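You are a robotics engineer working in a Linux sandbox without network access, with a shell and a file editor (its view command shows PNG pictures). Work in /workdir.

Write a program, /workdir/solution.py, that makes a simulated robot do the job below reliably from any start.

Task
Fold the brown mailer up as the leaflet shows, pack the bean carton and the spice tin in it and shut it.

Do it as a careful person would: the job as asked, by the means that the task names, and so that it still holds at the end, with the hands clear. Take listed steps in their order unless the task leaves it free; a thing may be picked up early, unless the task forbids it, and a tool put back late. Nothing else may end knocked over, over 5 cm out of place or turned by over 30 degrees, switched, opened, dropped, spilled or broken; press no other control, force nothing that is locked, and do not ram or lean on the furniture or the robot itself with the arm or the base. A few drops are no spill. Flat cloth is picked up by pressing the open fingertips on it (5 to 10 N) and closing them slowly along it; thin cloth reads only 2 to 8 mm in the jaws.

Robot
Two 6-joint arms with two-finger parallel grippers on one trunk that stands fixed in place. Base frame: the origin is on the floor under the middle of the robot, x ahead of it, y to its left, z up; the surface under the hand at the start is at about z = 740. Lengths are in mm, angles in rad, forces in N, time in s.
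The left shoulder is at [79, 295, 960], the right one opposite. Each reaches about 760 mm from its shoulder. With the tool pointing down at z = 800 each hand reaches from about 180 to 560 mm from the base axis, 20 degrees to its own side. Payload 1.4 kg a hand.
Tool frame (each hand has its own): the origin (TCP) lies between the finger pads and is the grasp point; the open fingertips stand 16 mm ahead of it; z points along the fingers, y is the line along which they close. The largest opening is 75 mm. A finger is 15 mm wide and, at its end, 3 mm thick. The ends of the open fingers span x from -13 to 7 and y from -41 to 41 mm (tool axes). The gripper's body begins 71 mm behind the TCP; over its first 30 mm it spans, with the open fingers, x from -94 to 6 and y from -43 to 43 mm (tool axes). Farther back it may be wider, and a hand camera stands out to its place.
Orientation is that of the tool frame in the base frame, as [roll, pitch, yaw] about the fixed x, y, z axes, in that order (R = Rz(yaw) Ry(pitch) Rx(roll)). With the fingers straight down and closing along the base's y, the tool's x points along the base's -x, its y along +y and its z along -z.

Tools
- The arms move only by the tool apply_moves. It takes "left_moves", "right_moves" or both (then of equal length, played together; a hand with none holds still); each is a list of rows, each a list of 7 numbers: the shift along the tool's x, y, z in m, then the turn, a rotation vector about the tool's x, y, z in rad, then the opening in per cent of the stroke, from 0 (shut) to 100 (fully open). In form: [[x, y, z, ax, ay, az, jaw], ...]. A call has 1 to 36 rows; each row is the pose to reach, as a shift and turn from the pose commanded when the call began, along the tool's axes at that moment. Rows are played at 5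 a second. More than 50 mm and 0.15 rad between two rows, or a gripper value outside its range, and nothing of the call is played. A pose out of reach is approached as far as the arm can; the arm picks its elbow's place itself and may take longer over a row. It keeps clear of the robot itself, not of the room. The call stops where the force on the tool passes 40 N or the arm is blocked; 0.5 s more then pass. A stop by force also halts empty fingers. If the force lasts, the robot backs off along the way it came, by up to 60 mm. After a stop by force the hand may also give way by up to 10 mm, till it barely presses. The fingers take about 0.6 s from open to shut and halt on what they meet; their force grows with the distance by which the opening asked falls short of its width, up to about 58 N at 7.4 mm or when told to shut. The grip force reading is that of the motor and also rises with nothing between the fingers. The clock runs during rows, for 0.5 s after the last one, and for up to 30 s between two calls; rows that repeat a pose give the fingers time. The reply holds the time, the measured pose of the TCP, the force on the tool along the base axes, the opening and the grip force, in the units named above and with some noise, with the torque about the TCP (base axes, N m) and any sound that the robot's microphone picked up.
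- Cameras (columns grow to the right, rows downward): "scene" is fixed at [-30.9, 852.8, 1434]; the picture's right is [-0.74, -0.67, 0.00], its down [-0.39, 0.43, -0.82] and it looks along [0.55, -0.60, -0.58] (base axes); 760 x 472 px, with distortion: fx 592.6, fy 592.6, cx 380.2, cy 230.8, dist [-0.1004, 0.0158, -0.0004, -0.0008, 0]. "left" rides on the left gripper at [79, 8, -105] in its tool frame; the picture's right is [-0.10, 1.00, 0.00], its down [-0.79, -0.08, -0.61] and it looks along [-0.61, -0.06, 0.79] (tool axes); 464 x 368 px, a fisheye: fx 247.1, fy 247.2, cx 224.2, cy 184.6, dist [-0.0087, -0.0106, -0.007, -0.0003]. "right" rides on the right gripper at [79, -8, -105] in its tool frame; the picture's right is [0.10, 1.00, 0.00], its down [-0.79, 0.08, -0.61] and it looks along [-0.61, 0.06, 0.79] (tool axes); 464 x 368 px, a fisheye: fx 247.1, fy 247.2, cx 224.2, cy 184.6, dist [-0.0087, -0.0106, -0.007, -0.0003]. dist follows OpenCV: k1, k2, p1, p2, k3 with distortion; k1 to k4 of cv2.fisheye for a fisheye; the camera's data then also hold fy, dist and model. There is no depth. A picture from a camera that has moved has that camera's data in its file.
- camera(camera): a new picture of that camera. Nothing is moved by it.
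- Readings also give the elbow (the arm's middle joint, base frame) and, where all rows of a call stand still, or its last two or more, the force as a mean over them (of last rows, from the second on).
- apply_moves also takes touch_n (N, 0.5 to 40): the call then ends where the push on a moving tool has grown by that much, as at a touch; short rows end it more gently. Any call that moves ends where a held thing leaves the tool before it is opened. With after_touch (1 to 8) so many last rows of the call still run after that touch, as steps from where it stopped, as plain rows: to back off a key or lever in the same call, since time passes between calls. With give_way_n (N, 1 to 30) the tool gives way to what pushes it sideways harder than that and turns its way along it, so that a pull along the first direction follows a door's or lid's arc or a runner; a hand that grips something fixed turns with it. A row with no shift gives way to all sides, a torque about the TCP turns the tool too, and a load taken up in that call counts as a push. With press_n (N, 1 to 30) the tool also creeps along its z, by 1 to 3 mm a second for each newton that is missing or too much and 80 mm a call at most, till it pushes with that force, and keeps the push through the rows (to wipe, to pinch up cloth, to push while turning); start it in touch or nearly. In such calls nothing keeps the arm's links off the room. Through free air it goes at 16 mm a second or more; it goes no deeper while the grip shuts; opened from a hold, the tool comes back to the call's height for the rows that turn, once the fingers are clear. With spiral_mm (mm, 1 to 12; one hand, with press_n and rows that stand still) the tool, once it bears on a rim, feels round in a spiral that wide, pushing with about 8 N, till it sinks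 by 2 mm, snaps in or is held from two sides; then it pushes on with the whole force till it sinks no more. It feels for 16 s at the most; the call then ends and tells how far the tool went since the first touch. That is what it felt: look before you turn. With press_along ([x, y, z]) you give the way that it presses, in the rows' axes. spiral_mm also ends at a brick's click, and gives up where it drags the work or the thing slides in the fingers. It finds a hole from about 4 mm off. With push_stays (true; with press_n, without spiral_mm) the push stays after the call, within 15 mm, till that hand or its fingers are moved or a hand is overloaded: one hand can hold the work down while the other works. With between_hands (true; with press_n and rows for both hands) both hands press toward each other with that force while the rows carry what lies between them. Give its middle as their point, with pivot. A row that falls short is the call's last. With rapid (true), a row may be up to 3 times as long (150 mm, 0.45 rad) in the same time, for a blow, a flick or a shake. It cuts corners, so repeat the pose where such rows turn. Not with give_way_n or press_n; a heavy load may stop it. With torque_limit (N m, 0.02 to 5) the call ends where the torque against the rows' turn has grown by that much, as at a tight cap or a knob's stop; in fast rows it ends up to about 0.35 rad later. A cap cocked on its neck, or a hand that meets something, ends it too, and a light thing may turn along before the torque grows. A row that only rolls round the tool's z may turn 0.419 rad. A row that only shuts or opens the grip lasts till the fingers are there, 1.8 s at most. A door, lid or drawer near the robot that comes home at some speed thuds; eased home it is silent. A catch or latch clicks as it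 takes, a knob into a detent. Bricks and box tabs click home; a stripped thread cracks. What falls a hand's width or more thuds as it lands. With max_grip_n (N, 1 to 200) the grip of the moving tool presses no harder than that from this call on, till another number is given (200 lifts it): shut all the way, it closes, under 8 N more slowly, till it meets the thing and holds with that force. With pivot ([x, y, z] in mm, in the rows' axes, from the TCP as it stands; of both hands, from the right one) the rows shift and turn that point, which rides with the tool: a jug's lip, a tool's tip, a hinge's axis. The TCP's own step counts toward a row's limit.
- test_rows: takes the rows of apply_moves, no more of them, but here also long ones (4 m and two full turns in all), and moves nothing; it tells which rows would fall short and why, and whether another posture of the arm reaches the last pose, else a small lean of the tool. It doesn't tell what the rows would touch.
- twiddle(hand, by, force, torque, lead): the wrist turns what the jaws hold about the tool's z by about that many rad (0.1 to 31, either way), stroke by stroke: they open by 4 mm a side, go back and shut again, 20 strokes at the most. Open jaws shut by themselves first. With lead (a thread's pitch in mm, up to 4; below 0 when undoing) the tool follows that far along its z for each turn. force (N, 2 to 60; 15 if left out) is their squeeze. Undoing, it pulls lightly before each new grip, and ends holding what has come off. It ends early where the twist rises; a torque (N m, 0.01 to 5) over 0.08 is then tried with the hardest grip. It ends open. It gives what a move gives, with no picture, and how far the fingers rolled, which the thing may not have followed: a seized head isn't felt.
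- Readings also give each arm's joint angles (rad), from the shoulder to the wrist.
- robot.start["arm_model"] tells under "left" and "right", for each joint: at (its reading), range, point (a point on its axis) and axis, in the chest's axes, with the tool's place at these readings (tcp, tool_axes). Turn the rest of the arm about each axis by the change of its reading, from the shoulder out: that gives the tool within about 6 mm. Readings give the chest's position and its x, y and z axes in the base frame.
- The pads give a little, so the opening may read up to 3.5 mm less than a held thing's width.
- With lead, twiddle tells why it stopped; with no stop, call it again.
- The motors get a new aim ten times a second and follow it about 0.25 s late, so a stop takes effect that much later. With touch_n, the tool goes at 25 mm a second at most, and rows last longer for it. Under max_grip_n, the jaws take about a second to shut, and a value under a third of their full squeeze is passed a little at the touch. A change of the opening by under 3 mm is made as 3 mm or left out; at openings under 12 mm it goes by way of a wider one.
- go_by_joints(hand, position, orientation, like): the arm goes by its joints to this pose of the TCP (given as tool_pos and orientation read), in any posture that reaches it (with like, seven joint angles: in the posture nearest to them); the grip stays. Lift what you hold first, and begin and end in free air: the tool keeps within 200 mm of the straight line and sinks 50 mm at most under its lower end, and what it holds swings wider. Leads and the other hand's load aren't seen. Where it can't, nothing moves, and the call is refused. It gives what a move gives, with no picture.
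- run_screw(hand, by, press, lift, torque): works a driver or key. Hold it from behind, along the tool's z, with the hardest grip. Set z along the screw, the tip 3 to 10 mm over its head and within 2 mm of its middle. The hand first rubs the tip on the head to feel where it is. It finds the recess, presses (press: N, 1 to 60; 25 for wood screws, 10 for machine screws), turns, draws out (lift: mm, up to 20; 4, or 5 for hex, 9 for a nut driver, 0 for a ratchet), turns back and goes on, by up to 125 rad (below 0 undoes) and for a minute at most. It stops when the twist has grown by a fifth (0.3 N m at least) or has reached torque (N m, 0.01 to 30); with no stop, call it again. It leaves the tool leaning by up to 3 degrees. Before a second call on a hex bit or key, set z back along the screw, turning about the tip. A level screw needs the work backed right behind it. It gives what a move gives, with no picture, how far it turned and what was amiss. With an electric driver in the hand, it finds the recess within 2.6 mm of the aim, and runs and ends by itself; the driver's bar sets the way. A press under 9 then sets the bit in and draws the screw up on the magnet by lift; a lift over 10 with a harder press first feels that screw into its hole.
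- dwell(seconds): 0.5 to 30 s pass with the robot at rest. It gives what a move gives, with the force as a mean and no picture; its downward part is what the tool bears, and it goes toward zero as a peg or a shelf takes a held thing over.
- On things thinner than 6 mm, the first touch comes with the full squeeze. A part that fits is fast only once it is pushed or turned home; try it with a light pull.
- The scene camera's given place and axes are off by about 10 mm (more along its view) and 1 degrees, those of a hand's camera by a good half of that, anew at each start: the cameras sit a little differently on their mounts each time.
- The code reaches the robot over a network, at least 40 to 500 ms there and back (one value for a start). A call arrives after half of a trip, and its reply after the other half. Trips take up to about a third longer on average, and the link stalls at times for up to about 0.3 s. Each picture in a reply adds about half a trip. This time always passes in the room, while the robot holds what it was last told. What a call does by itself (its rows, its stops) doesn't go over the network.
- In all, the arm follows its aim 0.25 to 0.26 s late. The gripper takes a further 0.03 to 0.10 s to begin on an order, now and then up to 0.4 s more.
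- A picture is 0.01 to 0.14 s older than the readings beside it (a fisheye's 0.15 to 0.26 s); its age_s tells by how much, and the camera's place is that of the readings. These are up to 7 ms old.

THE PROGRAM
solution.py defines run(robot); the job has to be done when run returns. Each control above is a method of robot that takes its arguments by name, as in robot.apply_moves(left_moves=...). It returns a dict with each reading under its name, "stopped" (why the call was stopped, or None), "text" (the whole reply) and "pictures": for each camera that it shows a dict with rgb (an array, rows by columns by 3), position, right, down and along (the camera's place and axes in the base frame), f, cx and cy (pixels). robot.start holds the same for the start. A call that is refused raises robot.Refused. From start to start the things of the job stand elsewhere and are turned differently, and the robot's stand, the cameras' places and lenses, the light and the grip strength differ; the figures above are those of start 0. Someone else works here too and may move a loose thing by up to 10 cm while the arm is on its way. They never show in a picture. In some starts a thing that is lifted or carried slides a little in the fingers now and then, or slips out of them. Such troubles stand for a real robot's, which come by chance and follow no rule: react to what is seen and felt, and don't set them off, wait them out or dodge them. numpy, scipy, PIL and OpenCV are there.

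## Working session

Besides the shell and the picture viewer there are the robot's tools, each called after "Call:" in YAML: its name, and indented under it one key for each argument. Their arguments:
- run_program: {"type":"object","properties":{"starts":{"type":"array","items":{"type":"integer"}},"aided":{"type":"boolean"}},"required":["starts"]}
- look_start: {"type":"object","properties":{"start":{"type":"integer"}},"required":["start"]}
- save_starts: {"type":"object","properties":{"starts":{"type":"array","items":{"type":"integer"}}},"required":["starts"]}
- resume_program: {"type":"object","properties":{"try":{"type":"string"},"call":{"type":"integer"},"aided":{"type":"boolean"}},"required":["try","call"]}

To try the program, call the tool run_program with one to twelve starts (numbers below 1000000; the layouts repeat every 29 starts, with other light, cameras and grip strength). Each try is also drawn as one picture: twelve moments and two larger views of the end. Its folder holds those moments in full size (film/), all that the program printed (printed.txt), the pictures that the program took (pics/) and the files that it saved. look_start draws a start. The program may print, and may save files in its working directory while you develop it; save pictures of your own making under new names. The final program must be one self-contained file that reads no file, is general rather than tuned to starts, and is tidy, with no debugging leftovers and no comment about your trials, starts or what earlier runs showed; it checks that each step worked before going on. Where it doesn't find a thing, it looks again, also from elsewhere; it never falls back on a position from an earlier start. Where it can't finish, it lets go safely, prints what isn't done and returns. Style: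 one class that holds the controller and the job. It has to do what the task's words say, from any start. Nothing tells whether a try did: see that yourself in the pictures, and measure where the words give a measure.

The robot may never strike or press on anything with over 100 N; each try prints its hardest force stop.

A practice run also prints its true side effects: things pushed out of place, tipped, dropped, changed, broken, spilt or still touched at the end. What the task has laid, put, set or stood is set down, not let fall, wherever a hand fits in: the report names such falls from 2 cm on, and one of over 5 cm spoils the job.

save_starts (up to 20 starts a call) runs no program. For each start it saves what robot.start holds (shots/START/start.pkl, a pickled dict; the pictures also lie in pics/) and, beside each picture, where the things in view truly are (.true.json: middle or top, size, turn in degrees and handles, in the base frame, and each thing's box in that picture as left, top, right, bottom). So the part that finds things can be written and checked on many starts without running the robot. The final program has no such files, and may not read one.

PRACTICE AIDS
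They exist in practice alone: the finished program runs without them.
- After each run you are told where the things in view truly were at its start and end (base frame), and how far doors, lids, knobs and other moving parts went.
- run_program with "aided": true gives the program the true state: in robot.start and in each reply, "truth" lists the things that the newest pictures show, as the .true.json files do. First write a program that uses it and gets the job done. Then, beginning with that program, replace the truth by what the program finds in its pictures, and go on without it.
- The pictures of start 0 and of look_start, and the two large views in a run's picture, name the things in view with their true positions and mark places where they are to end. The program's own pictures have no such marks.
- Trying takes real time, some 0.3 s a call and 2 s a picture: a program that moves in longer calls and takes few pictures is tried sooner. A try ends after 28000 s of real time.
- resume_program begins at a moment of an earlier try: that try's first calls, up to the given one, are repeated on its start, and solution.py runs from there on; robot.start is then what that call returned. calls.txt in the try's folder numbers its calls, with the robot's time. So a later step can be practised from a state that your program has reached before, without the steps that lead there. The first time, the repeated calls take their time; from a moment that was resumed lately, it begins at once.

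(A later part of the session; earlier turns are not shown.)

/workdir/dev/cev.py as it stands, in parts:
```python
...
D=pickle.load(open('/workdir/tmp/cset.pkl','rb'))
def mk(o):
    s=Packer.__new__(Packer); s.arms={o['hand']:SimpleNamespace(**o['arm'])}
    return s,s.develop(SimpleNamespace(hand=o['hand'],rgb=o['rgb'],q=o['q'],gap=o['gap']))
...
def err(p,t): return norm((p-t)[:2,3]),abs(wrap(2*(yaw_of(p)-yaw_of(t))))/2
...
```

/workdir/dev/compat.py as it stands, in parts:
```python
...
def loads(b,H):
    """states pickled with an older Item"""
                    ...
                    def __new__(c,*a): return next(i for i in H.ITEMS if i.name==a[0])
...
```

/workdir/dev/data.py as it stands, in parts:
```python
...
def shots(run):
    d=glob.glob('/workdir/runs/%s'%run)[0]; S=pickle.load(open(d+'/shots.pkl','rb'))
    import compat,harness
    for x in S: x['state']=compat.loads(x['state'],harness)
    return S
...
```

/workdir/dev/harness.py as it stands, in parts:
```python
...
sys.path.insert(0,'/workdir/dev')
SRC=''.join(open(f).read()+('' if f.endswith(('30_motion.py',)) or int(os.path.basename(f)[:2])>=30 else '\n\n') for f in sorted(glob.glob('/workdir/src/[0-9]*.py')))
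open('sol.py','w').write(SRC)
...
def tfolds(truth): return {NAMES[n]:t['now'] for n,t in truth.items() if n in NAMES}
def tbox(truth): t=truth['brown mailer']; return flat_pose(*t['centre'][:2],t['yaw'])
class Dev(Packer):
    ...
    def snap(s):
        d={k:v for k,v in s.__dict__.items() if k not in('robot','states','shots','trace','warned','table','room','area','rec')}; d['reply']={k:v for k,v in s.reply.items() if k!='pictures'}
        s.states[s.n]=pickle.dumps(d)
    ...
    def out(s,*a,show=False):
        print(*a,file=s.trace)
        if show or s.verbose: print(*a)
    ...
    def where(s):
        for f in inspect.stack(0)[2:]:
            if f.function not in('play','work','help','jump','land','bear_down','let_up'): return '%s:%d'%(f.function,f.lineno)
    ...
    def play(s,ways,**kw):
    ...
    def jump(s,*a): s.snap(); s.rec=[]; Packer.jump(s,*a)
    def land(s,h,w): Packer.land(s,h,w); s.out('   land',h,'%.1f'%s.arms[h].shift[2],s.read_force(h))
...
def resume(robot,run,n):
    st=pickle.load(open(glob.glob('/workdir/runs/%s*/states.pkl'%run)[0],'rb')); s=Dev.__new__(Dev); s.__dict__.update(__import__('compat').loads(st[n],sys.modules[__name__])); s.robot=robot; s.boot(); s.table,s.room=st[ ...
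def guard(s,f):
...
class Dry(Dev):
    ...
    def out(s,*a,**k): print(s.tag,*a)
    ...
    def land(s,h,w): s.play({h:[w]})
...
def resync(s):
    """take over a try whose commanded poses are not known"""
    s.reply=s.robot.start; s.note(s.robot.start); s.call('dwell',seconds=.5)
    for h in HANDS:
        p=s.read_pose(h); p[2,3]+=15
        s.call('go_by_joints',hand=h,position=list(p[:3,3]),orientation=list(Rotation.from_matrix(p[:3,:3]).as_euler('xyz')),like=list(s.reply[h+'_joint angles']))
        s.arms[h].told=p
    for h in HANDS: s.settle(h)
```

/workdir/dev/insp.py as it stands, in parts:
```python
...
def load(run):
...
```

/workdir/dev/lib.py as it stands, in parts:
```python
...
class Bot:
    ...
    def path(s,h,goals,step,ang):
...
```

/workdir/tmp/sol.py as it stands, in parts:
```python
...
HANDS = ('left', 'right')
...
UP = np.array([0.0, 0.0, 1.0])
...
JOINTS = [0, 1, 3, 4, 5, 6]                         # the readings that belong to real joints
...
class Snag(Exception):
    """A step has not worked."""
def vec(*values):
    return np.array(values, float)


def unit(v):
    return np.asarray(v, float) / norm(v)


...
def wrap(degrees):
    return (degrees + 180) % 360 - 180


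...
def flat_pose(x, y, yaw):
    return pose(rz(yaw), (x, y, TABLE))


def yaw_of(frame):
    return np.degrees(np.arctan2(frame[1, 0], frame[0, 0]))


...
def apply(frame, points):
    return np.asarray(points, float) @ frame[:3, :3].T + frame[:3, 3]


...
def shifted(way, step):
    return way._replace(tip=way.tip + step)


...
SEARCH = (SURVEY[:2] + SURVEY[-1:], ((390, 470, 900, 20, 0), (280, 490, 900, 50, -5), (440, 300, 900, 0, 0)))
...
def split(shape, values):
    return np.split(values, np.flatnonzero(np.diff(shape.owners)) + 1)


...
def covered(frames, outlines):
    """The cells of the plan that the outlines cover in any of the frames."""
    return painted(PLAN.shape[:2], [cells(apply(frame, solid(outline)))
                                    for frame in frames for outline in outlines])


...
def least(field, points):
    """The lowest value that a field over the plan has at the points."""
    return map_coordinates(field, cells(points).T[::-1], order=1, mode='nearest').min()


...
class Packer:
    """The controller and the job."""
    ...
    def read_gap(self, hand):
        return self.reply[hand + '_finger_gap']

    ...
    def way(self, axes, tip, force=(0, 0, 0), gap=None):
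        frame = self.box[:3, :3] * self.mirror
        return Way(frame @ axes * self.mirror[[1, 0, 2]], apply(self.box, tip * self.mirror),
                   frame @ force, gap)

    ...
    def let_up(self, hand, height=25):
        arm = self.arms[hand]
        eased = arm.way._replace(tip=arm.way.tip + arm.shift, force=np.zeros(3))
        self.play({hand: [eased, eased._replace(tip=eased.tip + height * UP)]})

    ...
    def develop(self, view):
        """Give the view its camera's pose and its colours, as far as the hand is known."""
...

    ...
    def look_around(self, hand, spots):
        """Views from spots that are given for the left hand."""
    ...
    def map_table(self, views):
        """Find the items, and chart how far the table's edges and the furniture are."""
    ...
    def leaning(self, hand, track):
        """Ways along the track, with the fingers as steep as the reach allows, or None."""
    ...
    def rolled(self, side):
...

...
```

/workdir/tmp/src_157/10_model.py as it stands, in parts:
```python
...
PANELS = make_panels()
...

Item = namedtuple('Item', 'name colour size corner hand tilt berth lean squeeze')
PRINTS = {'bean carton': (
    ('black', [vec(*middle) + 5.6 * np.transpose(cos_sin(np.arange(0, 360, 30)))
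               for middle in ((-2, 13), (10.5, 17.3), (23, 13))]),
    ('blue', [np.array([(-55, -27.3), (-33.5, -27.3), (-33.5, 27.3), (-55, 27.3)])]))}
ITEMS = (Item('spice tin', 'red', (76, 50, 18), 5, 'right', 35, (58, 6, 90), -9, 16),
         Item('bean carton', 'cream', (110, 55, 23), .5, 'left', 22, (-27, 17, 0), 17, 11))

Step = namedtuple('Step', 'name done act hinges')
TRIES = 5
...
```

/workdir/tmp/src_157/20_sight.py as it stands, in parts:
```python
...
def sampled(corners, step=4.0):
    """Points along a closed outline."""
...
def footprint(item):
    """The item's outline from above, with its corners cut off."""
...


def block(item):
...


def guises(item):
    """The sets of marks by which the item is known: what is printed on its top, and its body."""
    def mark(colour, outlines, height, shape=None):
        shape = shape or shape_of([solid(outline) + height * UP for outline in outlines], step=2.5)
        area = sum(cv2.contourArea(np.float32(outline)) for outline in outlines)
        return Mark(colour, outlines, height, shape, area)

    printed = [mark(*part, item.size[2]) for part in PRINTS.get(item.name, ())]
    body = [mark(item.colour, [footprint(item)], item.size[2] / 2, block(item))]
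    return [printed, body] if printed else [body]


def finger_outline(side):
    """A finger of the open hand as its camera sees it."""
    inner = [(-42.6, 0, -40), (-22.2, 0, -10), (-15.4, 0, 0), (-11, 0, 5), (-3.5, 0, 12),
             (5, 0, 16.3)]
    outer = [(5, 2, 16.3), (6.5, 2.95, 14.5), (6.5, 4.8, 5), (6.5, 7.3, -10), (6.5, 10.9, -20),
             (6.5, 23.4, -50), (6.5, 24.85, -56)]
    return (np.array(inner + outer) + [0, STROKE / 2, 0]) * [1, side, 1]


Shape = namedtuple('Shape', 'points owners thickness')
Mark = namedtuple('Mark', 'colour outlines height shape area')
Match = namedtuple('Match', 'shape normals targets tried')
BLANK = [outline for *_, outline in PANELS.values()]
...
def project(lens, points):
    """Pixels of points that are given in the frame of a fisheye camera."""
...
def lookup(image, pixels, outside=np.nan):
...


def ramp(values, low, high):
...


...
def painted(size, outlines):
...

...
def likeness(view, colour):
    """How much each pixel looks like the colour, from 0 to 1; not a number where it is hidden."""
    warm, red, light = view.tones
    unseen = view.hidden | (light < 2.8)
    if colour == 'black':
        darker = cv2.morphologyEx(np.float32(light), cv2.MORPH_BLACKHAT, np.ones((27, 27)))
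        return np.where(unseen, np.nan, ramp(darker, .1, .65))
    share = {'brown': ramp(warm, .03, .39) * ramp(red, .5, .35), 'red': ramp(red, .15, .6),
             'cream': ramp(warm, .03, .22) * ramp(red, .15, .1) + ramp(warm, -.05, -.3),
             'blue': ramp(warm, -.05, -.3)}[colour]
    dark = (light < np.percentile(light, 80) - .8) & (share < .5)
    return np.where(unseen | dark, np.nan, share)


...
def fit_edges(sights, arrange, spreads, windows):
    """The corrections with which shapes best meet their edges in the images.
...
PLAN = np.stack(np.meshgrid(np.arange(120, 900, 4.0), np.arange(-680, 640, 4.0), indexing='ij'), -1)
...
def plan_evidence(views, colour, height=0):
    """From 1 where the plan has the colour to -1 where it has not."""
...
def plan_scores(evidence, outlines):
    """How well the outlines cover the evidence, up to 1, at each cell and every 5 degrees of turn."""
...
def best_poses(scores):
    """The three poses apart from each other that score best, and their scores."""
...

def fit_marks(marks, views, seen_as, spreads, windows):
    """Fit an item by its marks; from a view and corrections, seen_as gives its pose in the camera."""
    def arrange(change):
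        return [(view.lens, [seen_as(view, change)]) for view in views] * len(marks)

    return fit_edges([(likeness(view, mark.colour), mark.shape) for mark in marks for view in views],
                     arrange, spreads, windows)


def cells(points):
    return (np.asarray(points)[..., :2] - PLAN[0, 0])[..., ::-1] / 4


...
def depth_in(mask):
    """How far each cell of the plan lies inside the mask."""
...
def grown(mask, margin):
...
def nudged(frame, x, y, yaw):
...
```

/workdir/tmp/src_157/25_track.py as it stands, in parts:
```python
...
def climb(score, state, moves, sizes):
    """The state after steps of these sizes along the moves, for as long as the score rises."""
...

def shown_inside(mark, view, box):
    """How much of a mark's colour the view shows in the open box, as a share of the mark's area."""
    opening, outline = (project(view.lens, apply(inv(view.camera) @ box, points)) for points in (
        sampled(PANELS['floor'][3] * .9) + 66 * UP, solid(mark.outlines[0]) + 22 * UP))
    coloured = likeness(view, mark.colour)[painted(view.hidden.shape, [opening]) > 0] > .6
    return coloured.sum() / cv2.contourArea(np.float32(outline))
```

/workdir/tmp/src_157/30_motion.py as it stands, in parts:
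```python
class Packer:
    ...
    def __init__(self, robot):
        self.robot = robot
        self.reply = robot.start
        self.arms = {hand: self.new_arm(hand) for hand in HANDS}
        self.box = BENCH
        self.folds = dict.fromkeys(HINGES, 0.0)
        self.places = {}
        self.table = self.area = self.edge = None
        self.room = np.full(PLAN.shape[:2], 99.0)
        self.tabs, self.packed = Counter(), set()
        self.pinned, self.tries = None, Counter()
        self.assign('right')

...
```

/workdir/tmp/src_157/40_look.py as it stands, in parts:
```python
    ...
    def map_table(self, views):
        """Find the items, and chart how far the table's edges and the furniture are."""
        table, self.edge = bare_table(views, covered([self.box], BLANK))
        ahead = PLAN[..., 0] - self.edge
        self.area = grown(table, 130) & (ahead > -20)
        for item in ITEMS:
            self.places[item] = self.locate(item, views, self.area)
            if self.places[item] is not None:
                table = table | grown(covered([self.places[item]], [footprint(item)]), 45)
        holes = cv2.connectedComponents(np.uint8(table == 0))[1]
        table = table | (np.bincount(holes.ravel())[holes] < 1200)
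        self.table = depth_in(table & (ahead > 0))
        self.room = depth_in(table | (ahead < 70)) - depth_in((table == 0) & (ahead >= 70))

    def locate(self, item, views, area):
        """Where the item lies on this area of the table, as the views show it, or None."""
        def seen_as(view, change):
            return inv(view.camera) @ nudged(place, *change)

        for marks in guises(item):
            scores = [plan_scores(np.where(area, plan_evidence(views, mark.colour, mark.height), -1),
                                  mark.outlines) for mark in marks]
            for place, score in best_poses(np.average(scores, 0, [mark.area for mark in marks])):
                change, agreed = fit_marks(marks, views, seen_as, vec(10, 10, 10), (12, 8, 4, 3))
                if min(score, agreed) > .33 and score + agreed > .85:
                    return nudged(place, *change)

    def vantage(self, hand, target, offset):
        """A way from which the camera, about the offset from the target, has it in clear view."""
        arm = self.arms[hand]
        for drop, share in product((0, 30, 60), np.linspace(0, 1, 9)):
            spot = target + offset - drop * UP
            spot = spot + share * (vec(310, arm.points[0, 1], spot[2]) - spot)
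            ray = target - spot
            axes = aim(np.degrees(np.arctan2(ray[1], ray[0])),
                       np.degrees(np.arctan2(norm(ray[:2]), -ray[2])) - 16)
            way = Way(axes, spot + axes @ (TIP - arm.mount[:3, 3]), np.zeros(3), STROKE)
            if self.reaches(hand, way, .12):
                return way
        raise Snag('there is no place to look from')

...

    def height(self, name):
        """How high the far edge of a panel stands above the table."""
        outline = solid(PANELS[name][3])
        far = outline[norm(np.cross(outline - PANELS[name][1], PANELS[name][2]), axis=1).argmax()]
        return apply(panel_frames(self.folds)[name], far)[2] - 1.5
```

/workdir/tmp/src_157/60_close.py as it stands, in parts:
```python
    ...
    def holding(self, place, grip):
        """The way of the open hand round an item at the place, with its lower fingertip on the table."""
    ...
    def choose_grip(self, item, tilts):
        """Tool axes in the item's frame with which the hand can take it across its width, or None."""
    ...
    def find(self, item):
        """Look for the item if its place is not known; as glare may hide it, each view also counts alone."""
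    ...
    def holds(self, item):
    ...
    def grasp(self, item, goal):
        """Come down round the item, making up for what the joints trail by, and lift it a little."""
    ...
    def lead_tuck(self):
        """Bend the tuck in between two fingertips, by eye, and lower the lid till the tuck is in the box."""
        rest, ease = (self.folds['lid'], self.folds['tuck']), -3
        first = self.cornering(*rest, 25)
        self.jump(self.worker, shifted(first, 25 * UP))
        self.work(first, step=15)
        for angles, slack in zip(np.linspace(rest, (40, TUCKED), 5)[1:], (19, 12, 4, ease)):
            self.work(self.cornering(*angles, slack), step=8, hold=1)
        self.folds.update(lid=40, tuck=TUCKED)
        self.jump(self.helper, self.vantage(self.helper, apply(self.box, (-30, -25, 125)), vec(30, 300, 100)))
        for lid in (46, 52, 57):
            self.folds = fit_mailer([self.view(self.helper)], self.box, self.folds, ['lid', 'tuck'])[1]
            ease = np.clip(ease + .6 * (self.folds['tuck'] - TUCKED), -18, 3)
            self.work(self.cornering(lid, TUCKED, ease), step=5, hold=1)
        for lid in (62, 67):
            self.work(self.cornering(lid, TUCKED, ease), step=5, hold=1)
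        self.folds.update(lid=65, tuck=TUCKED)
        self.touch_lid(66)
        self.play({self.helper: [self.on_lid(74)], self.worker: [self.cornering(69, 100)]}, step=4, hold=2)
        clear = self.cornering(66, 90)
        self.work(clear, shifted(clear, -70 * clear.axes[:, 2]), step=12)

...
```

View /workdir/tmp/m.png

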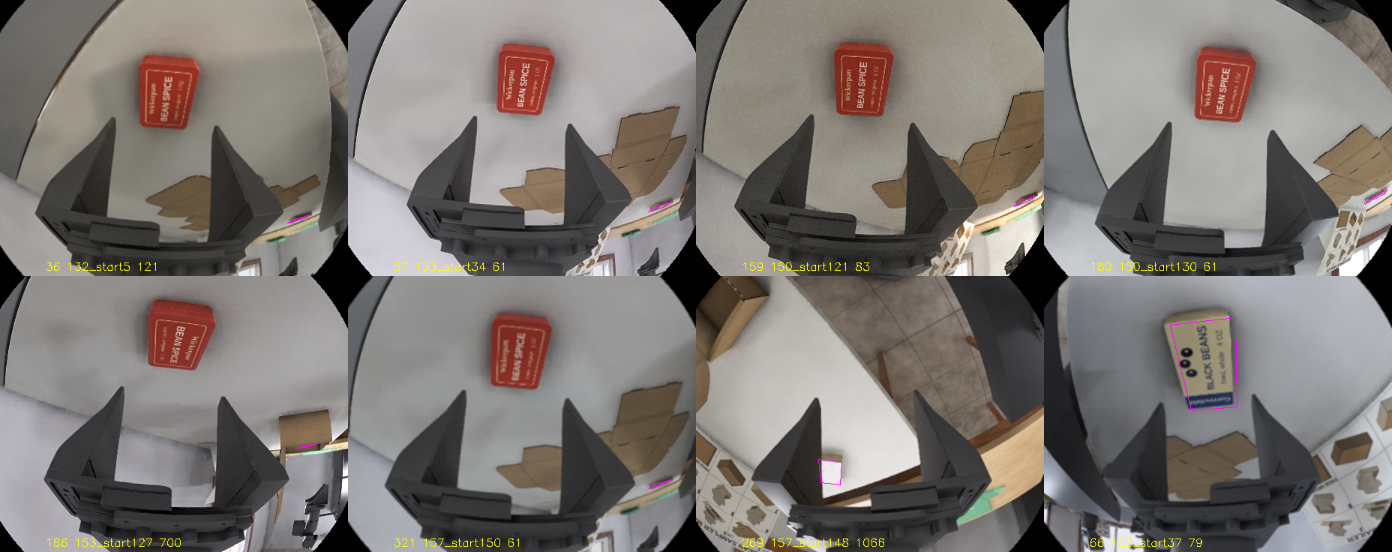

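```bash
cd /workdir; grep -n -e guises -e Mark -e fit_marks -e PRINTS -e "'black'" -e "self.area" -e shown_inside src/*.py; python3 - <<'E'
def sub(p,a,b,cnt=1):
    s=open('src/'+p).read(); assert s.count(a)>=1,(p,a); open('src/'+p,'w').write(s.replace(a,b))
def cut(p,a,b,new):
    s=open('src/'+p).read(); i=s.index(a); j=s.index(b,i); open('src/'+p,'w').write(s[:i]+new+s[j:])
cut('10_model.py',"Item = namedtuple","Step = namedtuple","""Item = namedtuple('Item', 'name colour size corner hand tilt berth lean squeeze')
TIN = Item('spice tin', 'red', (76, 50, 18), 5, 'right', 35, (58, 6, 90), -9, 16)
CARTON = Item('bean carton', 'cream', (110, 55, 23), .5, 'left', 22, (-27, 17, 0), 17, 11)
ITEMS = (TIN, CARTON)
SIGNS = ((TIN, 'red', 750), (CARTON, 'cream', 1200), (CARTON, 'blue', 240))    # least square mm
PRINT = ((0, 0, 110, 55, .4), (-44, 0, 21.5, 55, -.6), (9.5, -3.7, 73, 7.5, 0), (9.5, -17.7, 63, 4.5, .2),
         (-2, 13, 10, 10, -.6), (10.5, 17.3, 10, 10, -.6), (23, 13, 10, 10, -.6))  # middle, size, shade

""")
cut('20_sight.py',"def guises(item):","def finger_outline","")
sub('20_sight.py',"Mark = namedtuple('Mark', 'colour outlines height shape area')\n","")
cut('20_sight.py',"    unseen = view.hidden | (light < 2.8)\n","    share = {","")
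sub('20_sight.py',"return np.where(unseen | dark, np.nan, share)","return np.where(view.hidden | (light < 2.8) | dark, np.nan, share)")
cut('20_sight.py',"def fit_marks(","def cells(",'''def find_block(item, views, area):
    """Where on this area of the plan the views show a body of the item's size and colour, or None."""
    def arrange(change):
        return [(view.lens, [inv(view.camera) @ nudged(place, *change)]) for view in views]

    evidence = np.where(area, plan_evidence(views, item.colour, item.size[2] / 2), -1)
    sights = [(likeness(view, item.colour), block(item)) for view in views]
    for place, score in best_poses(plan_scores(evidence, [footprint(item)])):
        change, agreed = fit_edges(sights, arrange, vec(10, 10, 10), (12, 8, 4, 3))
        if min(score, agreed) > .33 and score + agreed > .85:
            return nudged(place, *change)


def shading(view):
    """A picture in which the carton's print stands out: warm is high, blue or dark is low."""
    warm, _, light = view.tones
    darker = cv2.morphologyEx(np.float32(light), cv2.MORPH_BLACKHAT, np.ones((27, 27)))
    return np.where(view.hidden | (light < 2.8), np.nan, np.clip(warm - darker, -.6, .6))


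def print_patterns(points):
    """Weights and unit shades at points of the carton's top: for all of it, and for its small print."""
    shades = np.zeros(points.shape[:-1])
    for x, y, width, height, shade in PRINT:
        shades += (shade - shades) * ramp(vec(width, height) / 2 - np.abs(points - (x, y)), -1.5, 1.5).prod(-1)
    for window in ((np.abs(points) < (67, 39)).all(-1), (np.abs(points - (10, 0)) < (40, 24)).all(-1)):
        yield window / window.sum(), (shades - shades[window].mean()) / shades[window].std()


def correlations(shades, patterns, weigh):
    return [weigh(shades, weights * pattern)
            / np.sqrt(weigh(shades ** 2, weights) - weigh(shades, weights) ** 2 + .0005)
            for weights, pattern in patterns]


def find_print(views, area):
    """Where on this area of the plan the views show the carton's print, however faint, or None."""
    def shades_at(points):
        seen = np.array([lookup(image, project(view.lens, apply(inv(view.camera), points)))
                         for view, image in zip(views, images)])
        return np.nansum(seen, 0) / (np.isfinite(seen).sum(0) + .01)

    def agreement(change):
        return correlations(shades_at(apply(nudged(place, *change), fine)), patterns, np.dot)

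    images, top = list(map(shading, views)), CARTON.size[2]
    plan = np.float32(shades_at(np.dstack([PLAN, np.full(area.shape, TABLE + top)])))
    scores = [np.min(correlations(plan, print_patterns((PLAN[:41, :41] - PLAN[20, 20]) @ rz(yaw)[:2, :2]),
                                  lambda image, kernel: cv2.filter2D(image, -1, kernel)), 0)
              for yaw in range(0, 360, 5)]
    fine = np.array(list(product(range(-62, 63, 2), range(-34, 35, 2), [top])))
    patterns = list(print_patterns(fine[:, :2]))
    for place, _ in best_poses(np.where(area, scores, -1)):
        change = climb(lambda change: sum(agreement(change)), np.zeros(3), np.eye(3), (2, 2, 1, 1, .5))
        if min(agreement(change)) > .64:
            return nudged(place, *change)


''')
s=open('src/25_track.py').read(); i=s.index('def shown_inside')
open('src/25_track.py','w').write(s[:i]+'''def shown_inside(colour, view, box):
    """How many square mm of the colour the view shows in the open box."""
    opening, square = (project(view.lens, apply(inv(view.camera) @ box, points)) for points in (
        sampled(PANELS['floor'][3] * .9) + 66 * UP, [(0, 0, 22), (10, 0, 22), (10, 10, 22), (0, 10, 22)]))
    coloured = likeness(view, colour)[painted(view.hidden.shape, [opening]) > 0] > .6
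    return 100 * coloured.sum() / cv2.contourArea(np.float32(square))
''')
cut('40_look.py',"    def locate(self","    def vantage(",'''    def locate(self, item, views, area):
        """Where the item lies on this area, or None; its colour alone counts only on the table's top."""
        place = find_print(views, area) if item == CARTON else None
        return find_block(item, views, area & self.top) if place is None else place

''')
sub('40_look.py',"self.area = grown(table, 130) & (ahead > -20)","self.area = self.top = grown(table, 130) & (ahead > -20)")
sub('40_look.py',"        self.table = depth_in(table & (ahead > 0))\n","        self.table, self.top = depth_in(table & (ahead > 0)), grown(table, 35)\n")
cut('40_look.py',"        for item in ITEMS:\n            if self.places[item] is None and self.rolled(1)","    def height(",'''        for (item, colour, size), view in product(SIGNS, views):
            if self.places[item] is None and self.rolled(1) and shown_inside(colour, view, self.box) > size:
                self.packed.add(item)

''')
sub('30_motion.py',"self.table = self.area = self.edge = None","self.table = self.top = self.area = self.edge = None")
E
sed -n 18,75p src/60_close.py
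```

```text
src/10_model.py:105:PRINTS = {'bean carton': (
src/10_model.py:106:    ('black', [vec(*middle) + 5.6 * np.transpose(cos_sin(np.arange(0, 360, 30)))
src/20_sight.py:50:def guises(item):
src/20_sight.py:55:        return Mark(colour, outlines, height, shape, area)
src/20_sight.py:57:    printed = [mark(*part, item.size[2]) for part in PRINTS.get(item.name, ())]
src/20_sight.py:72:Mark = namedtuple('Mark', 'colour outlines height shape area')
src/20_sight.py:144:    if colour == 'black':
src/20_sight.py:255:def fit_marks(marks, views, seen_as, spreads, windows):
src/25_track.py:105:def shown_inside(mark, view, box):
src/30_motion.py:11:        self.table = self.area = self.edge = None
src/40_look.py:80:        self.area = grown(table, 130) & (ahead > -20)
src/40_look.py:82:            self.places[item] = self.locate(item, views, self.area)
src/40_look.py:95:        for marks in guises(item):
src/40_look.py:99:                change, agreed = fit_marks(marks, views, seen_as, vec(10, 10, 10), (12, 8, 4, 3))
src/40_look.py:146:                    shown_inside(marks[-1], view, self.box) > .2 for marks in guises(item) for view in views):
src/60_close.py:25:                places = (self.locate(item, some, self.area) for some in (views, *zip(views)))
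src/60_close.py:42:            self.area = self.area & (covered([place], [footprint(item)]) == 0)
        return next((grip for grip in grips if self.handles(item, self.places[item], grip)), None)

    def find(self, item):
        """Look for the item if its place is not known; as glare may hide it, each view also counts alone."""
        for spots, hand in product(SEARCH, (item.hand, HANDS[item.hand == 'left'])):
            if self.places[item] is None:
                views = self.look_around(hand, spots)
                places = (self.locate(item, some, self.area) for some in (views, *zip(views)))
                self.places[item] = next((place for place in places if place is not None), None)
        if self.places[item] is None:
            raise Snag(f'the {item.name} is not to be seen')

    def draw_near(self, item):
        """Drag an item that is too far off for a grip nearer; failing that, look for it elsewhere."""
        hand, place = item.hand, self.places[item]
        top = place[:3, 3] + item.size[2] * UP
        track = np.linspace(top, top + 70 * unit((self.arms[hand].points[0] - top) * (1, 1, 0)), 3)
        ways = self.leaning(hand, track) if least(self.room, track) > 20 else None
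        if ways:
            self.jump(hand, shifted(ways[0], 50 * UP))
            self.land(hand, ways[0])
            self.play({hand: [way._replace(force=-5 * UP) for way in ways]}, step=10)
            self.let_up(hand, 70)
        else:
            self.area = self.area & (covered([place], [footprint(item)]) == 0)
        self.places[item] = None

    def holds(self, item):
        return abs(self.read_gap(item.hand) - item.size[1]) < 7

    def pick(self, item, tilts):
        """Take the item with the fingers at one of the tilts; gives the grip."""
        hand = item.hand
        for _ in range(8):
            searched = self.places[item] is None
            self.find(item)
            place, grip = self.places[item], self.choose_grip(item, tilts)
            if grip is None:
                self.draw_near(item)
                continue
            above = shifted(self.holding(place, grip), 60 * UP)
            self.jump(hand, above)
            self.play({hand: [above]}, hold=2, max_grip_n=200)
            seen = self.locate(item, [self.view(hand)], grown(covered([place], [footprint(item)]), 120))
            seen = self.places[item] = place if seen is None and searched else seen
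            if seen is None:
                continue
            if (seen[:3, 0] @ place[:3, 0]) < 0:
                seen = self.places[item] = nudged(seen, 0, 0, 180)
            if norm(seen[:3, 3] - place[:3, 3]) > 15 or abs(wrap(yaw_of(seen) - yaw_of(place))) > 8:
                continue
            if self.grasp(item, self.holding(seen, grip)):
                return grip
        raise Snag(f'the {item.name} cannot be picked up')

    def grasp(self, item, goal):
        """Come down round the item, making up for what the joints trail by, and lift it a little."""
        hand, way = item.hand, goal
```

```bash
cd /workdir; cat > dev/edit.py <<'E'
def sub(p,a,b):
    s=open('/workdir/src/'+p).read(); assert s.count(a)==1,(p,a,s.count(a)); open('/workdir/src/'+p,'w').write(s.replace(a,b))
def cut(p,a,b,new):
    s=open('/workdir/src/'+p).read(); i=s.index(a); j=s.index(b,i); open('/workdir/src/'+p,'w').write(s[:i]+new+s[j:])
E
python3 - <<'E'
import sys; sys.path.insert(0,'dev')
from edit import *
cut('60_close.py',"    def find(self, item):","    def holds(",'''    def find(self, item, doubted=()):
        """Look for the item if its place is not known; as glare may hide it, each view also counts alone."""
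        area = self.area & (covered(doubted, [footprint(item)]) == 0)
        for spots, hand in product(SEARCH, (item.hand, HANDS[item.hand == 'left'])):
            if self.places[item] is None:
                views = self.look_around(hand, spots)
                places = (self.locate(item, some, area) for some in (views, *zip(views)))
                self.places[item] = next((place for place in places if place is not None), None)
        if self.places[item] is None:
            raise Snag(f'the {item.name} is not to be seen')

    def draw_near(self, item):
        """Drag an item that is too far off for a grip nearer; tells whether the fingers get to it."""
        hand, top = item.hand, self.places[item][:3, 3] + item.size[2] * UP
        track = np.linspace(top, top + 70 * unit((self.arms[hand].points[0] - top) * (1, 1, 0)), 3)
        ways = self.leaning(hand, track) if least(self.room, track) > 20 else None
        if ways:
            self.jump(hand, shifted(ways[0], 50 * UP))
            self.land(hand, ways[0])
            self.play({hand: [way._replace(force=-5 * UP) for way in ways]}, step=10)
            self.let_up(hand, 70)
        return bool(ways)

''')
cut('60_close.py',"        hand = item.hand\n        for _ in range(8):","        raise Snag(f'the {item.name} cannot be picked up')",'''        hand, doubted = item.hand, []
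        for _ in range(8):
            searched = self.places[item] is None
            self.find(item, doubted)
            place, grip = self.places[item], self.choose_grip(item, tilts)
            if grip is None:
                doubted += [] if self.draw_near(item) else [place]
                self.places[item] = None
                continue
            above = shifted(self.holding(place, grip), 60 * UP)
            self.jump(hand, above)
            self.play({hand: [above]}, hold=2, max_grip_n=200)
            seen = self.locate(item, [self.view(hand)], grown(covered([place], [footprint(item)]), 120))
            if seen is None:
                if searched and self.grasp(item, self.holding(place, grip)):
                    return grip
                doubted += [place] if searched else []
                self.places[item] = None
                continue
            seen = self.places[item] = nudged(seen, 0, 0, 180 * (seen[:3, 0] @ place[:3, 0] < 0))
            near = norm(seen[:3, 3] - place[:3, 3]) < 15 and abs(wrap(yaw_of(seen) - yaw_of(place))) < 8
            if near and self.grasp(item, self.holding(seen, grip)):
                return grip
''')
sub('60_close.py',"""        for lid in (46, 52, 57):
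""","""        for lid, gain in ((46, .65), (52, .4), (57, .3)):
""")
sub('60_close.py',"ease + .6 * (","ease + gain * (")
s=open('dev/harness.py').read()
s=s.replace("'table','room','area','rec')","'table','room','area','top','rec')").replace("s.area=s.room>-130;","s.area=s.room>-130; s.top=grown(s.table,35);")
open('dev/harness.py','w').write(s)
E
./build.sh; cat > dev/cev2.py <<'E'
import sys; sys.path.insert(0,'/workdir/dev')
from cev import *
import time
def one(i):
    o=D[i]; s,v=mk(o); s.top=grown(o['maps'][0],35); out=[]
    for item in ITEMS:
        t=o['T'].get(item.name)
        if t is None or (o['near'] and item.name not in o['near']) or (not o['near'] and item==TIN): continue
        t0=time.process_time()
        p=s.locate(item,[v],grown(covered([t],[footprint(item)]),120) if o['near'] else o['maps'][1]>-130)
        out.append((item.name,bool(o['near']),'none' if p is None else 'good' if err(p,t)[0]<14 and err(p,t)[1]<8 else 'BAD',i,None if p is None else np.round(err(p,t)),time.process_time()-t0))
    return out
if __name__=='__main__':
    import multiprocessing as mp
    cv2.setNumThreads(1); R=sum(mp.Pool(2).map(one,range(len(D))),[])
    print(Counter(r[:3] for r in R)); print([r[:5] for r in R if r[2]=='BAD' or (r[1] and r[2]!='good')][:14]); print('time',np.mean([r[5] for r in R]))
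E
cd tmp; time python3 ../dev/cev2.py
```

```text
unused top []
unused def __init__
undefined set()
attrs set, never read set()
long [569] lines 2074
Counter({('spice tin', True, 'good'): 124, ('bean carton', True, 'good'): 121, ('bean carton', False, 'none'): 61, ('bean carton', False, 'good'): 22, ('bean carton', False, 'BAD'): 17})
[('bean carton', False, 'BAD', 235, array([36., 87.])), ('bean carton', False, 'BAD', 236, array([35., 86.])), ('bean carton', False, 'BAD', 240, array([36., 87.])), ('bean carton', False, 'BAD', 241, array([36., 87.])), ('bean carton', False, 'BAD', 245, array([49., 89.])), ('bean carton', False, 'BAD', 246, array([35., 87.])), ('bean carton', False, 'BAD', 250, array([36., 87.])), ('bean carton', False, 'BAD', 255, array([52., 88.])), ('bean carton', False, 'BAD', 256, array([49., 88.])), ('bean carton', False, 'BAD', 265, array([35., 87.])), ('bean carton', False, 'BAD', 266, array([35., 87.])), ('bean carton', False, 'BAD', 271, array([35., 87.])), ('bean carton', False, 'BAD', 281, array([35., 87.])), ('bean carton', False, 'BAD', 285, array([35., 87.]))]
time 1.0202709434000004
real	2m58.994s
user	5m49.222s
sys	0m4.964s
```

```bash
cd /workdir; awk 'length>112{print FILENAME":"FNR": "length}' src/*.py; cat > dev/cev3.py <<'E'
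import sys; sys.path.insert(0,'/workdir/dev')
from harness import *
import harness,compat
def one(d):
    try: S=pickle.load(open(d,'rb')); ST=pickle.load(open(d.replace('shots','states'),'rb'))
    except Exception: return
    if len(S)<25 or S[0]['n']>10: return
    def mkview(s,x):
        r=compat.loads(x['state'],harness)['reply']; h=x['cam']
        return s.develop(SimpleNamespace(hand=h,rgb=x['pic']['rgb'],q=np.array(r[h+'_joint angles'])[JOINTS],gap=r[h+'_finger_gap']))
    n=min(k for k in ST if k!='maps' and k>S[17]['n'] and 'toff' in compat.loads(ST[k],harness))
    s=Packer.__new__(Packer); s.__dict__.update(compat.loads(ST[n],harness)); old=dict(s.places)
    s.map_table([mkview(s,x) for x in S[:18]]); o=d.split('/')[-2]
    for it in ITEMS:
        t=S[17]['truth'].get(it.name); p=s.places[it]
        if t: t=s.toff@flat_pose(*t['centre'][:2],t['yaw']); o+=' none' if p is None else ' (%.0f %.1f)'%(norm((p-t)[:2,3]),abs(wrap(2*(yaw_of(p)-yaw_of(t))))/2)
    res={}
    for k,x in enumerate(S):
        if 'track' in x:
            s.__dict__.update(compat.loads(x['state'],harness))
            if s.stage not in (12,13,14,11): continue
            V=[mkview(s,y) for y in S[k-3:k+1]]; b=s.toff@tbox(x['truth'])
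            for it,c,size in SIGNS:
                inside=norm(np.array(x['truth'][it.name]['centre'][:2])-x['truth']['brown mailer']['centre'][:2])<90
                res.setdefault((c,inside),[]).append(max(shown_inside(c,v,b) for v in V))
    return o+' | '+' '.join('%s %s/%s'%(c,'%.0f'%max(res.get((c,False),[-1])),'%.0f'%min(res.get((c,True),[-1]))) for _,c,_ in SIGNS)
if __name__=='__main__':
    import multiprocessing as mp
    cv2.setNumThreads(1)
    for r in mp.Pool(2).map(one,sorted(glob.glob('/workdir/runs/1[3-9]*_*/shots.pkl'))[-44:]):
        if r: print(r)
E
cd tmp; time python3 ../dev/cev3.py
```

```text
137_start73 (1 0.1) (1 0.2) | red 0/4567 cream 34/4656 blue 0/595
137_start74 (2 0.5) (3 0.1) | red 0/4509 cream 3/3303 blue 0/730
137_start76 (1 0.1) (1 0.4) | red 3/4458 cream 12/4866 blue 0/578
137_start77 (3 1.1) (2 0.0) | red 0/4539 cream 0/4169 blue 0/525
137_start78 (4 0.2) (3 0.7) | red 0/4336 cream 69/3737 blue 0/514
139_start100 (2 0.2) (3 0.3) | red 1067/5006 cream 0/347 blue 0/242
139_start104 (2 0.2) (3 1.7) | red 0/4262 cream 14/3330 blue 0/775
139_start110 (3 0.1) (0 0.1) | red 0/4634 cream 0/3053 blue 0/611
150_start121 (2 1.0) (5 1.5) | red 0/3908 cream 1318/6671 blue 0/960
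150_start123 (4 0.2) (2 0.3) | red 0/4481 cream 8/3102 blue 0/483
150_start124 (2 0.3) (4 1.2) | red 4/4298 cream 11/4744 blue 0/588
150_start126 (3 0.4) (0 0.3) | red 0/4092 cream 0/6080 blue 0/918
150_start127 (3 0.0) (5 0.5) | red 17/3983 cream 3/6034 blue 0/1054
150_start130 (2 0.3) (3 0.0) | red 0/4346 cream 0/4396 blue 0/994
153_start127 (3 0.0) (5 0.6) | red 3/4256 cream 0/4519 blue 0/987
153_start133 (3 0.6) (3 1.2) | red 0/4516 cream 11/4099 blue 0/795
153_start134 (1 0.3) (0 0.1) | red 0/4282 cream 0/3420 blue 0/468
153_start142 (4 0.8) (5 0.1) | red 0/3993 cream 0/4998 blue 0/691
153_start143 (4 0.0) (3 0.8) | red 29/4492 cream 33/4518 blue 0/528
157_start144 (5 0.7) (5 0.6) | red 14/4316 cream 0/3167 blue 0/272
157_start145 (1 0.1) (1 0.4) | red 41/4470 cream 5/4740 blue 0/558
157_start146 (3 0.3) (1 0.6) | red 0/4385 cream 0/4572 blue 0/767
157_start147 (0 0.1) (1 0.2) | red 13/4412 cream 0/4057 blue 0/445
157_start148 (1 0.6) (2 0.6) | red 0/4540 cream 27/-1 blue 0/-1
157_start149 (4 0.4) (3 0.0) | red 34/4610 cream 9/5006 blue 0/599
157_start150 (2 0.7) (5 1.6) | red 29/4563 cream 152/4596 blue 0/923
157_start151 (1 0.1) (2 0.3) | red 13/4361 cream 3/3823 blue 0/549
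157_start152 (3 0.1) (2 0.3) | red 63/4473 cream 51/3934 blue 0/497
157_start153 (2 0.4) (4 1.1) | red 0/4493 cream 6/5026 blue 0/755
157_start154 (2 0.7) (3 0.8) | red 0/4479 cream 0/5146 blue 0/904
157_start155 (3 0.0) (1 0.1) | red 0/4346 cream 0/4149 blue 0/753
real	0m57.816s
user	1m39.976s
sys	0m3.166s
```

```bash
cd /workdir; python3 - <<'E'
import sys; sys.path.insert(0,'dev')
from edit import *
sub('10_model.py',"((TIN, 'red', 750), (CARTON, 'cream', 1200), (CARTON, 'blue', 240))","((TIN, 'red', 1500), (CARTON, 'cream', 2000), (CARTON, 'blue', 200))")
sub('20_sight.py',"""        shades += (shade - shades) * ramp(vec(width, height) / 2 - np.abs(points - (x, y)), -1.5, 1.5).prod(-1)
""","""        inside = ramp(vec(width, height) / 2 - np.abs(points - (x, y)), -1.5, 1.5).prod(-1)
        shades += inside * (shade - shades)
""")
E
./build.sh; cat dev/smoke.py | head -20; cp solution.py tmp/solution_158.py; rm -rf tmp/src_158; cp -r src tmp/src_158
```

```text
unused top []
unused def __init__
undefined set()
attrs set, never read set()
long [] lines 2075
"""dry run of the whole job: smoke.py MAP [from to] ; checks reach, limits and clearances"""
import sys,time; sys.path.insert(0,'/workdir/dev')
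from harness import *
from data import *
class Smoke(Dry):
    quiet=False
    def view(s,h): s.n+=2
    def locate(s,item,views): return s.places[item]
    def holds(s,item): return True
    def inspect(s,hinges=()): Packer.view_mailer(s)
    def overhang(s,i): return 0
    def pack(s,i): Dry.pack(s,i); s.packed.add(i)
    def crease_wall(s,e,t=153): Dry.crease_wall(s,e,t); s.folds[WALLS[e]]=85
    def press_tabs(s,side): s.tabs[side]+=2; s.z=0; Dry.press_tabs(s,side); del s.z
    def read_force(s,h): s.__dict__.update({'z':s.z+5} if hasattr(s,'z') else {}); return vec(0,0,getattr(s,'z',0))
    def start_lid(s): Dry.start_lid(s); s.folds['lid']=7
    def out(s,*a,**k):
        if not a[0].startswith('=='): print(s.tag,*a)
    def read_gap(s,h): return max(s.arms[h].way.gap,4*(s.stage>14))
    def read_joints(s,h): return s.arms[h].q-s.arms[h].bias
```

Call:
run_program:
  starts: [156,157,158,159,160,161,162,163,164,165,166,167]

```text
start 156: the program ran to its end; ended at 1876 s after 967 calls; force stops 0; side effects: none; picture: runs/158_start156/film.png
truly, at the start (base frame, mm): brown mailer middle [444.0, -24.0, 741.0], turned -114.0 degrees; bean carton middle [392.0, 382.0, 751.0], turned -158.0 degrees; brown mailer inside top [448.0, -26.0, 743.0], turned -114.0 degrees; spice tin middle [427.0, -406.0, 749.0], turned 76.0 degrees; brown mailer right front ear middle [306.0, -101.0, 741.0], turned to -0.0 degrees (shut 90.0, open 0.0); brown mailer right outer wall middle [387.0, -150.0, 741.0], turned to 0.0 degrees (shut 90.0, open 0.0); brown mailer right wall top middle [372.0, -184.0, 741.0], turned to 0.0 degrees (shut 90.0, open 0.0); brown mailer right inner wall middle [357.0, -217.0, 741.0], turned to 0.0 degrees (shut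 90.0, open 0.0); brown mailer front wall middle [358.0, 15.0, 741.0], turned to 0.0 degrees (shut 90.0, open 0.0); brown mailer right back ear middle [477.0, -179.0, 741.0], turned to 0.0 degrees (shut 90.0, open 0.0); brown mailer back wall middle [531.0, -64.0, 741.0], turned to -0.0 degrees (shut 90.0, open 0.0); brown mailer left front ear middle [411.0, 131.0, 741.0], turned to -0.0 degrees (shut 90.0, open 0.0); brown mailer right lid wing middle [569.0, -210.0, 741.0], turned to 0.0 degrees (shut 90.0, open 0.0); brown mailer left outer wall middle [501.0, 101.0, 741.0], turned to 0.0 degrees (shut 90.0, open 0.0); brown mailer lid middle [617.0, -103.0, 741.0], turned to -0.0 degrees (shut 90.0, open 0.0); brown mailer left back ear middle [583.0, 53.0, 741.0], turned to 0.0 degrees (shut 90.0, open 0.0)
truly, at the end (base frame, mm): brown mailer right wall top middle [445.0, -106.0, 810.0], turned to 89.7 degrees (shut 90.0, open 0.0); brown mailer left wall top middle [425.0, 94.0, 810.0], turned to 88.1 degrees (shut 90.0, open 0.0); brown mailer right outer wall middle [445.0, -109.0, 776.0], turned to 89.6 degrees (shut 90.0, open 0.0); brown mailer left outer wall middle [425.0, 97.0, 776.0], turned to 89.6 degrees (shut 90.0, open 0.0); brown mailer right lid wing middle [445.0, -98.0, 782.0], turned to 89.1 degrees (shut 90.0, open 0.0); brown mailer right inner wall middle [445.0, -102.0, 776.0], turned to 89.7 degrees (shut 90.0, open 0.0); brown mailer left inner wall middle [425.0, 90.0, 776.0], turned to 91.3 degrees (shut 90.0, open 0.0); brown mailer left lid wing middle [426.0, 86.0, 782.0], turned to 89.1 degrees (shut 90.0, open 0.0); brown mailer front wall middle [373.0, -12.0, 775.0], turned to 89.2 degrees (shut 90.0, open 0.0); brown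 mailer tuck flap middle [376.0, -12.0, 774.0], turned to 88.5 degrees (shut 90.0, open 0.0); brown mailer lid middle [435.0, -6.0, 807.0], turned to 91.1 degrees (shut 90.0, open 0.0); brown mailer back wall middle [495.0, 0.0, 776.0], turned to 91.1 degrees (shut 90.0, open 0.0)
truly, parts that move: brown mailer right front ear turns from 90 (shut) to 0 (open) degrees: -0 at the start, -55.9 to 147.7 on the way, 89.5 at the end; brown mailer right outer wall turns from 90 (shut) to 0 (open) degrees: 0 at the start, 0 to 90.4 on the way, 89.6 at the end; brown mailer right wall top turns from 90 (shut) to 0 (open) degrees: 0 at the start, 0 to 99.8 on the way, 89.7 at the end; brown mailer right inner wall turns from 90 (shut) to 0 (open) degrees: 0 at the start, -1.1 to 99.6 on the way, 89.7 at the end; brown mailer front wall turns from 90 (shut) to 0 (open) degrees: 0 at the start, 0 to 154.6 on the way, 89.2 at the end; brown mailer right back ear turns from 90 (shut) to 0 (open) degrees: 0 at the start, -24.2 to 163.6 on the way, 89.6 at the end; brown mailer back wall turns from 90 (shut) to 0 (open) degrees: -0 at the start, -0 to 147.3 on the way, 91.1 at the end; brown mailer left front ear turns from 90 (shut) to 0 (open) degrees: -0 at the start, -55.9 to 151.6 on the way, 89.5 at the end

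start 157: the program ran to its end; ended at 1738 s after 970 calls; force stops 0; side effects: none; picture: runs/158_start157/film.png
truly, at the start (base frame, mm): brown mailer middle [376.0, -12.0, 741.0], turned -94.0 degrees; bean carton middle [499.0, 350.0, 751.0], turned -21.0 degrees; brown mailer inside top [380.0, -13.0, 743.0], turned -94.0 degrees; spice tin middle [559.0, -252.0, 749.0], turned -167.0 degrees; brown mailer right inner wall middle [361.0, -223.0, 741.0], turned to 0.0 degrees (shut 90.0, open 0.0); brown mailer right wall top middle [364.0, -187.0, 741.0], turned to 0.0 degrees (shut 90.0, open 0.0); brown mailer right outer wall middle [367.0, -149.0, 741.0], turned to 0.0 degrees (shut 90.0, open 0.0); brown mailer right front ear middle [273.0, -133.0, 741.0], turned to -0.0 degrees (shut 90.0, open 0.0); brown mailer left inner wall middle [391.0, 199.0, 741.0], turned to 0.0 degrees (shut 90.0, open 0.0); brown mailer right back ear middle [461.0, -146.0, 741.0], turned to 0.0 degrees (shut 90.0, open 0.0); brown mailer left wall top middle [388.0, 162.0, 741.0], turned to 0.0 degrees (shut 90.0, open 0.0)
truly, at the end (base frame, mm): brown mailer right wall top middle [439.0, -110.0, 809.0], turned to 91.8 degrees (shut 90.0, open 0.0); brown mailer left wall top middle [424.0, 90.0, 810.0], turned to 87.1 degrees (shut 90.0, open 0.0); brown mailer right outer wall middle [439.0, -113.0, 776.0], turned to 89.6 degrees (shut 90.0, open 0.0); brown mailer right lid wing middle [439.0, -102.0, 782.0], turned to 89.1 degrees (shut 90.0, open 0.0); brown mailer right inner wall middle [438.0, -106.0, 776.0], turned to 87.6 degrees (shut 90.0, open 0.0); brown mailer left outer wall middle [424.0, 93.0, 776.0], turned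 to 89.6 degrees (shut 90.0, open 0.0); brown mailer left inner wall middle [424.0, 86.0, 776.0], turned to 92.3 degrees (shut 90.0, open 0.0); brown mailer left lid wing middle [425.0, 82.0, 782.0], turned to 89.2 degrees (shut 90.0, open 0.0); brown mailer front wall middle [370.0, -15.0, 775.0], turned to 89.2 degrees (shut 90.0, open 0.0); brown mailer lid middle [432.0, -10.0, 807.0], turned to 91.1 degrees (shut 90.0, open 0.0); brown mailer back wall middle [492.0, -6.0, 776.0], turned to 91.1 degrees (shut 90.0, open 0.0)
truly, parts that move: brown mailer right inner wall turns from 90 (shut) to 0 (open) degrees: 0 at the start, 0 to 101 on the way, 87.6 at the end; brown mailer right wall top turns from 90 (shut) to 0 (open) degrees: 0 at the start, 0 to 98.9 on the way, 91.8 at the end; brown mailer right outer wall turns from 90 (shut) to 0 (open) degrees: 0 at the start, 0 to 90.4 on the way, 89.6 at the end; brown mailer right front ear turns from 90 (shut) to 0 (open) degrees: -0 at the start, -52.7 to 145.6 on the way, 89.5 at the end; brown mailer left inner wall turns from 90 (shut) to 0 (open) degrees: 0 at the start, -1.2 to 119.4 on the way, 92.3 at the end; brown mailer right back ear turns from 90 (shut) to 0 (open) degrees: 0 at the start, -23.2 to 169.2 on the way, 89.6 at the end; brown mailer left wall top turns from 90 (shut) to 0 (open) degrees: 0 at the start, 0 to 88.7 on the way, 87.1 at the end; brown mailer right lid wing turns from 90 (shut) to 0 (open) degrees: 0 at the start, 0 to 160.3 on the way, 89.1 at the end

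start 158: the program ran to its end; ended at 501 s after 305 calls; force stops 0; side effects: none; picture: runs/158_start158/film.png
truly, at the start (base frame, mm): brown mailer middle [454.0, -59.0, 741.0], turned 146.0 degrees; bean carton middle [461.0, 280.0, 751.0], turned 44.0 degrees; brown mailer inside top [451.0, -63.0, 743.0], turned 146.0 degrees; spice tin middle [470.0, -418.0, 749.0], turned -92.0 degrees; brown mailer right inner wall middle [278.0, 58.0, 741.0], turned to 0.0 degrees (shut 90.0, open 0.0); brown mailer right wall top middle [308.0, 38.0, 741.0], turned to 0.0 degrees (shut 90.0, open 0.0); brown mailer right outer wall middle [339.0, 17.0, 741.0], turned to -0.0 degrees (shut 90.0, open 0.0); brown mailer right front ear middle [400.0, 90.0, 741.0], turned to -0.0 degrees (shut 90.0, open 0.0); brown mailer right back ear middle [295.0, -67.0, 741.0], turned to 0.0 degrees (shut 90.0, open 0.0); brown mailer right lid wing middle [250.0, -152.0, 741.0], turned to 0.0 degrees (shut 90.0, open 0.0); brown mailer tuck flap middle [298.0, -292.0, 741.0], turned to -0.0 degrees (shut 90.0, open 0.0); brown mailer front wall middle [507.0, 20.0, 741.0], turned to 0.0 degrees (shut 90.0, open 0.0); brown mailer back wall middle [400.0, -139.0, 741.0], turned to -0.0 degrees (shut 90.0, open 0.0); brown mailer left lid wing middle [446.0, -283.0, 741.0], turned to 0.0 degrees (shut 90.0, open 0.0); brown mailer lid middle [348.0, -217.0, 741.0], turned to -0.0 degrees (shut 90.0, open 0.0); brown mailer left front ear middle [612.0, -52.0, 741.0], turned to -0.0 degrees (shut 90.0, open 0.0)
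truly, at the end (base frame, mm): brown mailer middle [454.0, -59.0, 741.0], turned 146.0 degrees; bean carton middle [416.0, 319.0, 751.0], turned 44.0 degrees; brown mailer inside top [451.0, -63.0, 743.0], turned 146.0 degrees; spice tin middle [527.0, -460.0, 749.0], turned -91.0 degrees; brown mailer tuck flap middle [298.0, -292.0, 741.0], turned to -0.0 degrees (shut 90.0, open 0.0); brown mailer lid middle [348.0, -217.0, 741.0], turned to -0.0 degrees (shut 90.0, open 0.0); brown mailer left lid wing middle [446.0, -283.0, 741.0], turned to 0.0 degrees (shut 90.0, open 0.0); brown mailer right lid wing middle [250.0, -152.0, 741.0], turned to 0.0 degrees (shut 90.0, open 0.0); brown mailer back wall middle [400.0, -139.0, 741.0], turned to -0.0 degrees (shut 90.0, open 0.0); brown mailer left back ear middle [507.0, -209.0, 741.0], turned to 0.0 degrees (shut 90.0, open 0.0); brown mailer right back ear middle [295.0, -67.0, 741.0], turned to 0.0 degrees (shut 90.0, open 0.0); brown mailer right front ear middle [400.0, 90.0, 741.0], turned to -0.0 degrees (shut 90.0, open 0.0); brown mailer right inner wall middle [278.0, 58.0, 741.0], turned to 0.0 degrees (shut 90.0, open 0.0); brown mailer right wall top middle [308.0, 38.0, 741.0], turned to 0.0 degrees (shut 90.0, open 0.0); brown mailer left outer wall middle [568.0, -136.0, 741.0], turned to 0.0 degrees (shut 90.0, open 0.0); brown mailer right outer wall middle [339.0, 17.0, 741.0], turned to -0.0 degrees (shut 90.0, open 0.0)
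truly, parts that move: brown mailer right inner wall turns from 90 (shut) to 0 (open) degrees: 0 at the start, 0 to 0 on the way, 0 at the end; brown mailer right wall top turns from 90 (shut) to 0 (open) degrees: 0 at the start, 0 to 0 on the way, 0 at the end; brown mailer right outer wall turns from 90 (shut) to 0 (open) degrees: -0 at the start, -0 to -0 on the way, -0 at the end; brown mailer right front ear turns from 90 (shut) to 0 (open) degrees: -0 at the start, -0 to -0 on the way, -0 at the end; brown mailer right back ear turns from 90 (shut) to 0 (open) degrees: 0 at the start, 0 to 0 on the way, 0 at the end; brown mailer right lid wing turns from 90 (shut) to 0 (open) degrees: 0 at the start, 0 to 0 on the way, 0 at the end; brown mailer tuck flap turns from 90 (shut) to 0 (open) degrees: -0 at the start, -0 to -0 on the way, -0 at the end; brown mailer front wall turns from 90 (shut) to 0 (open) degrees: 0 at the start, 0 to 0 on the way, 0 at the end
Trouble: the fingers have met no surface
Trouble: the fingers have met no surface
Trouble: the fingers have met no surface
Trouble: the fingers have met no surface
Trouble: the fingers have met no surface
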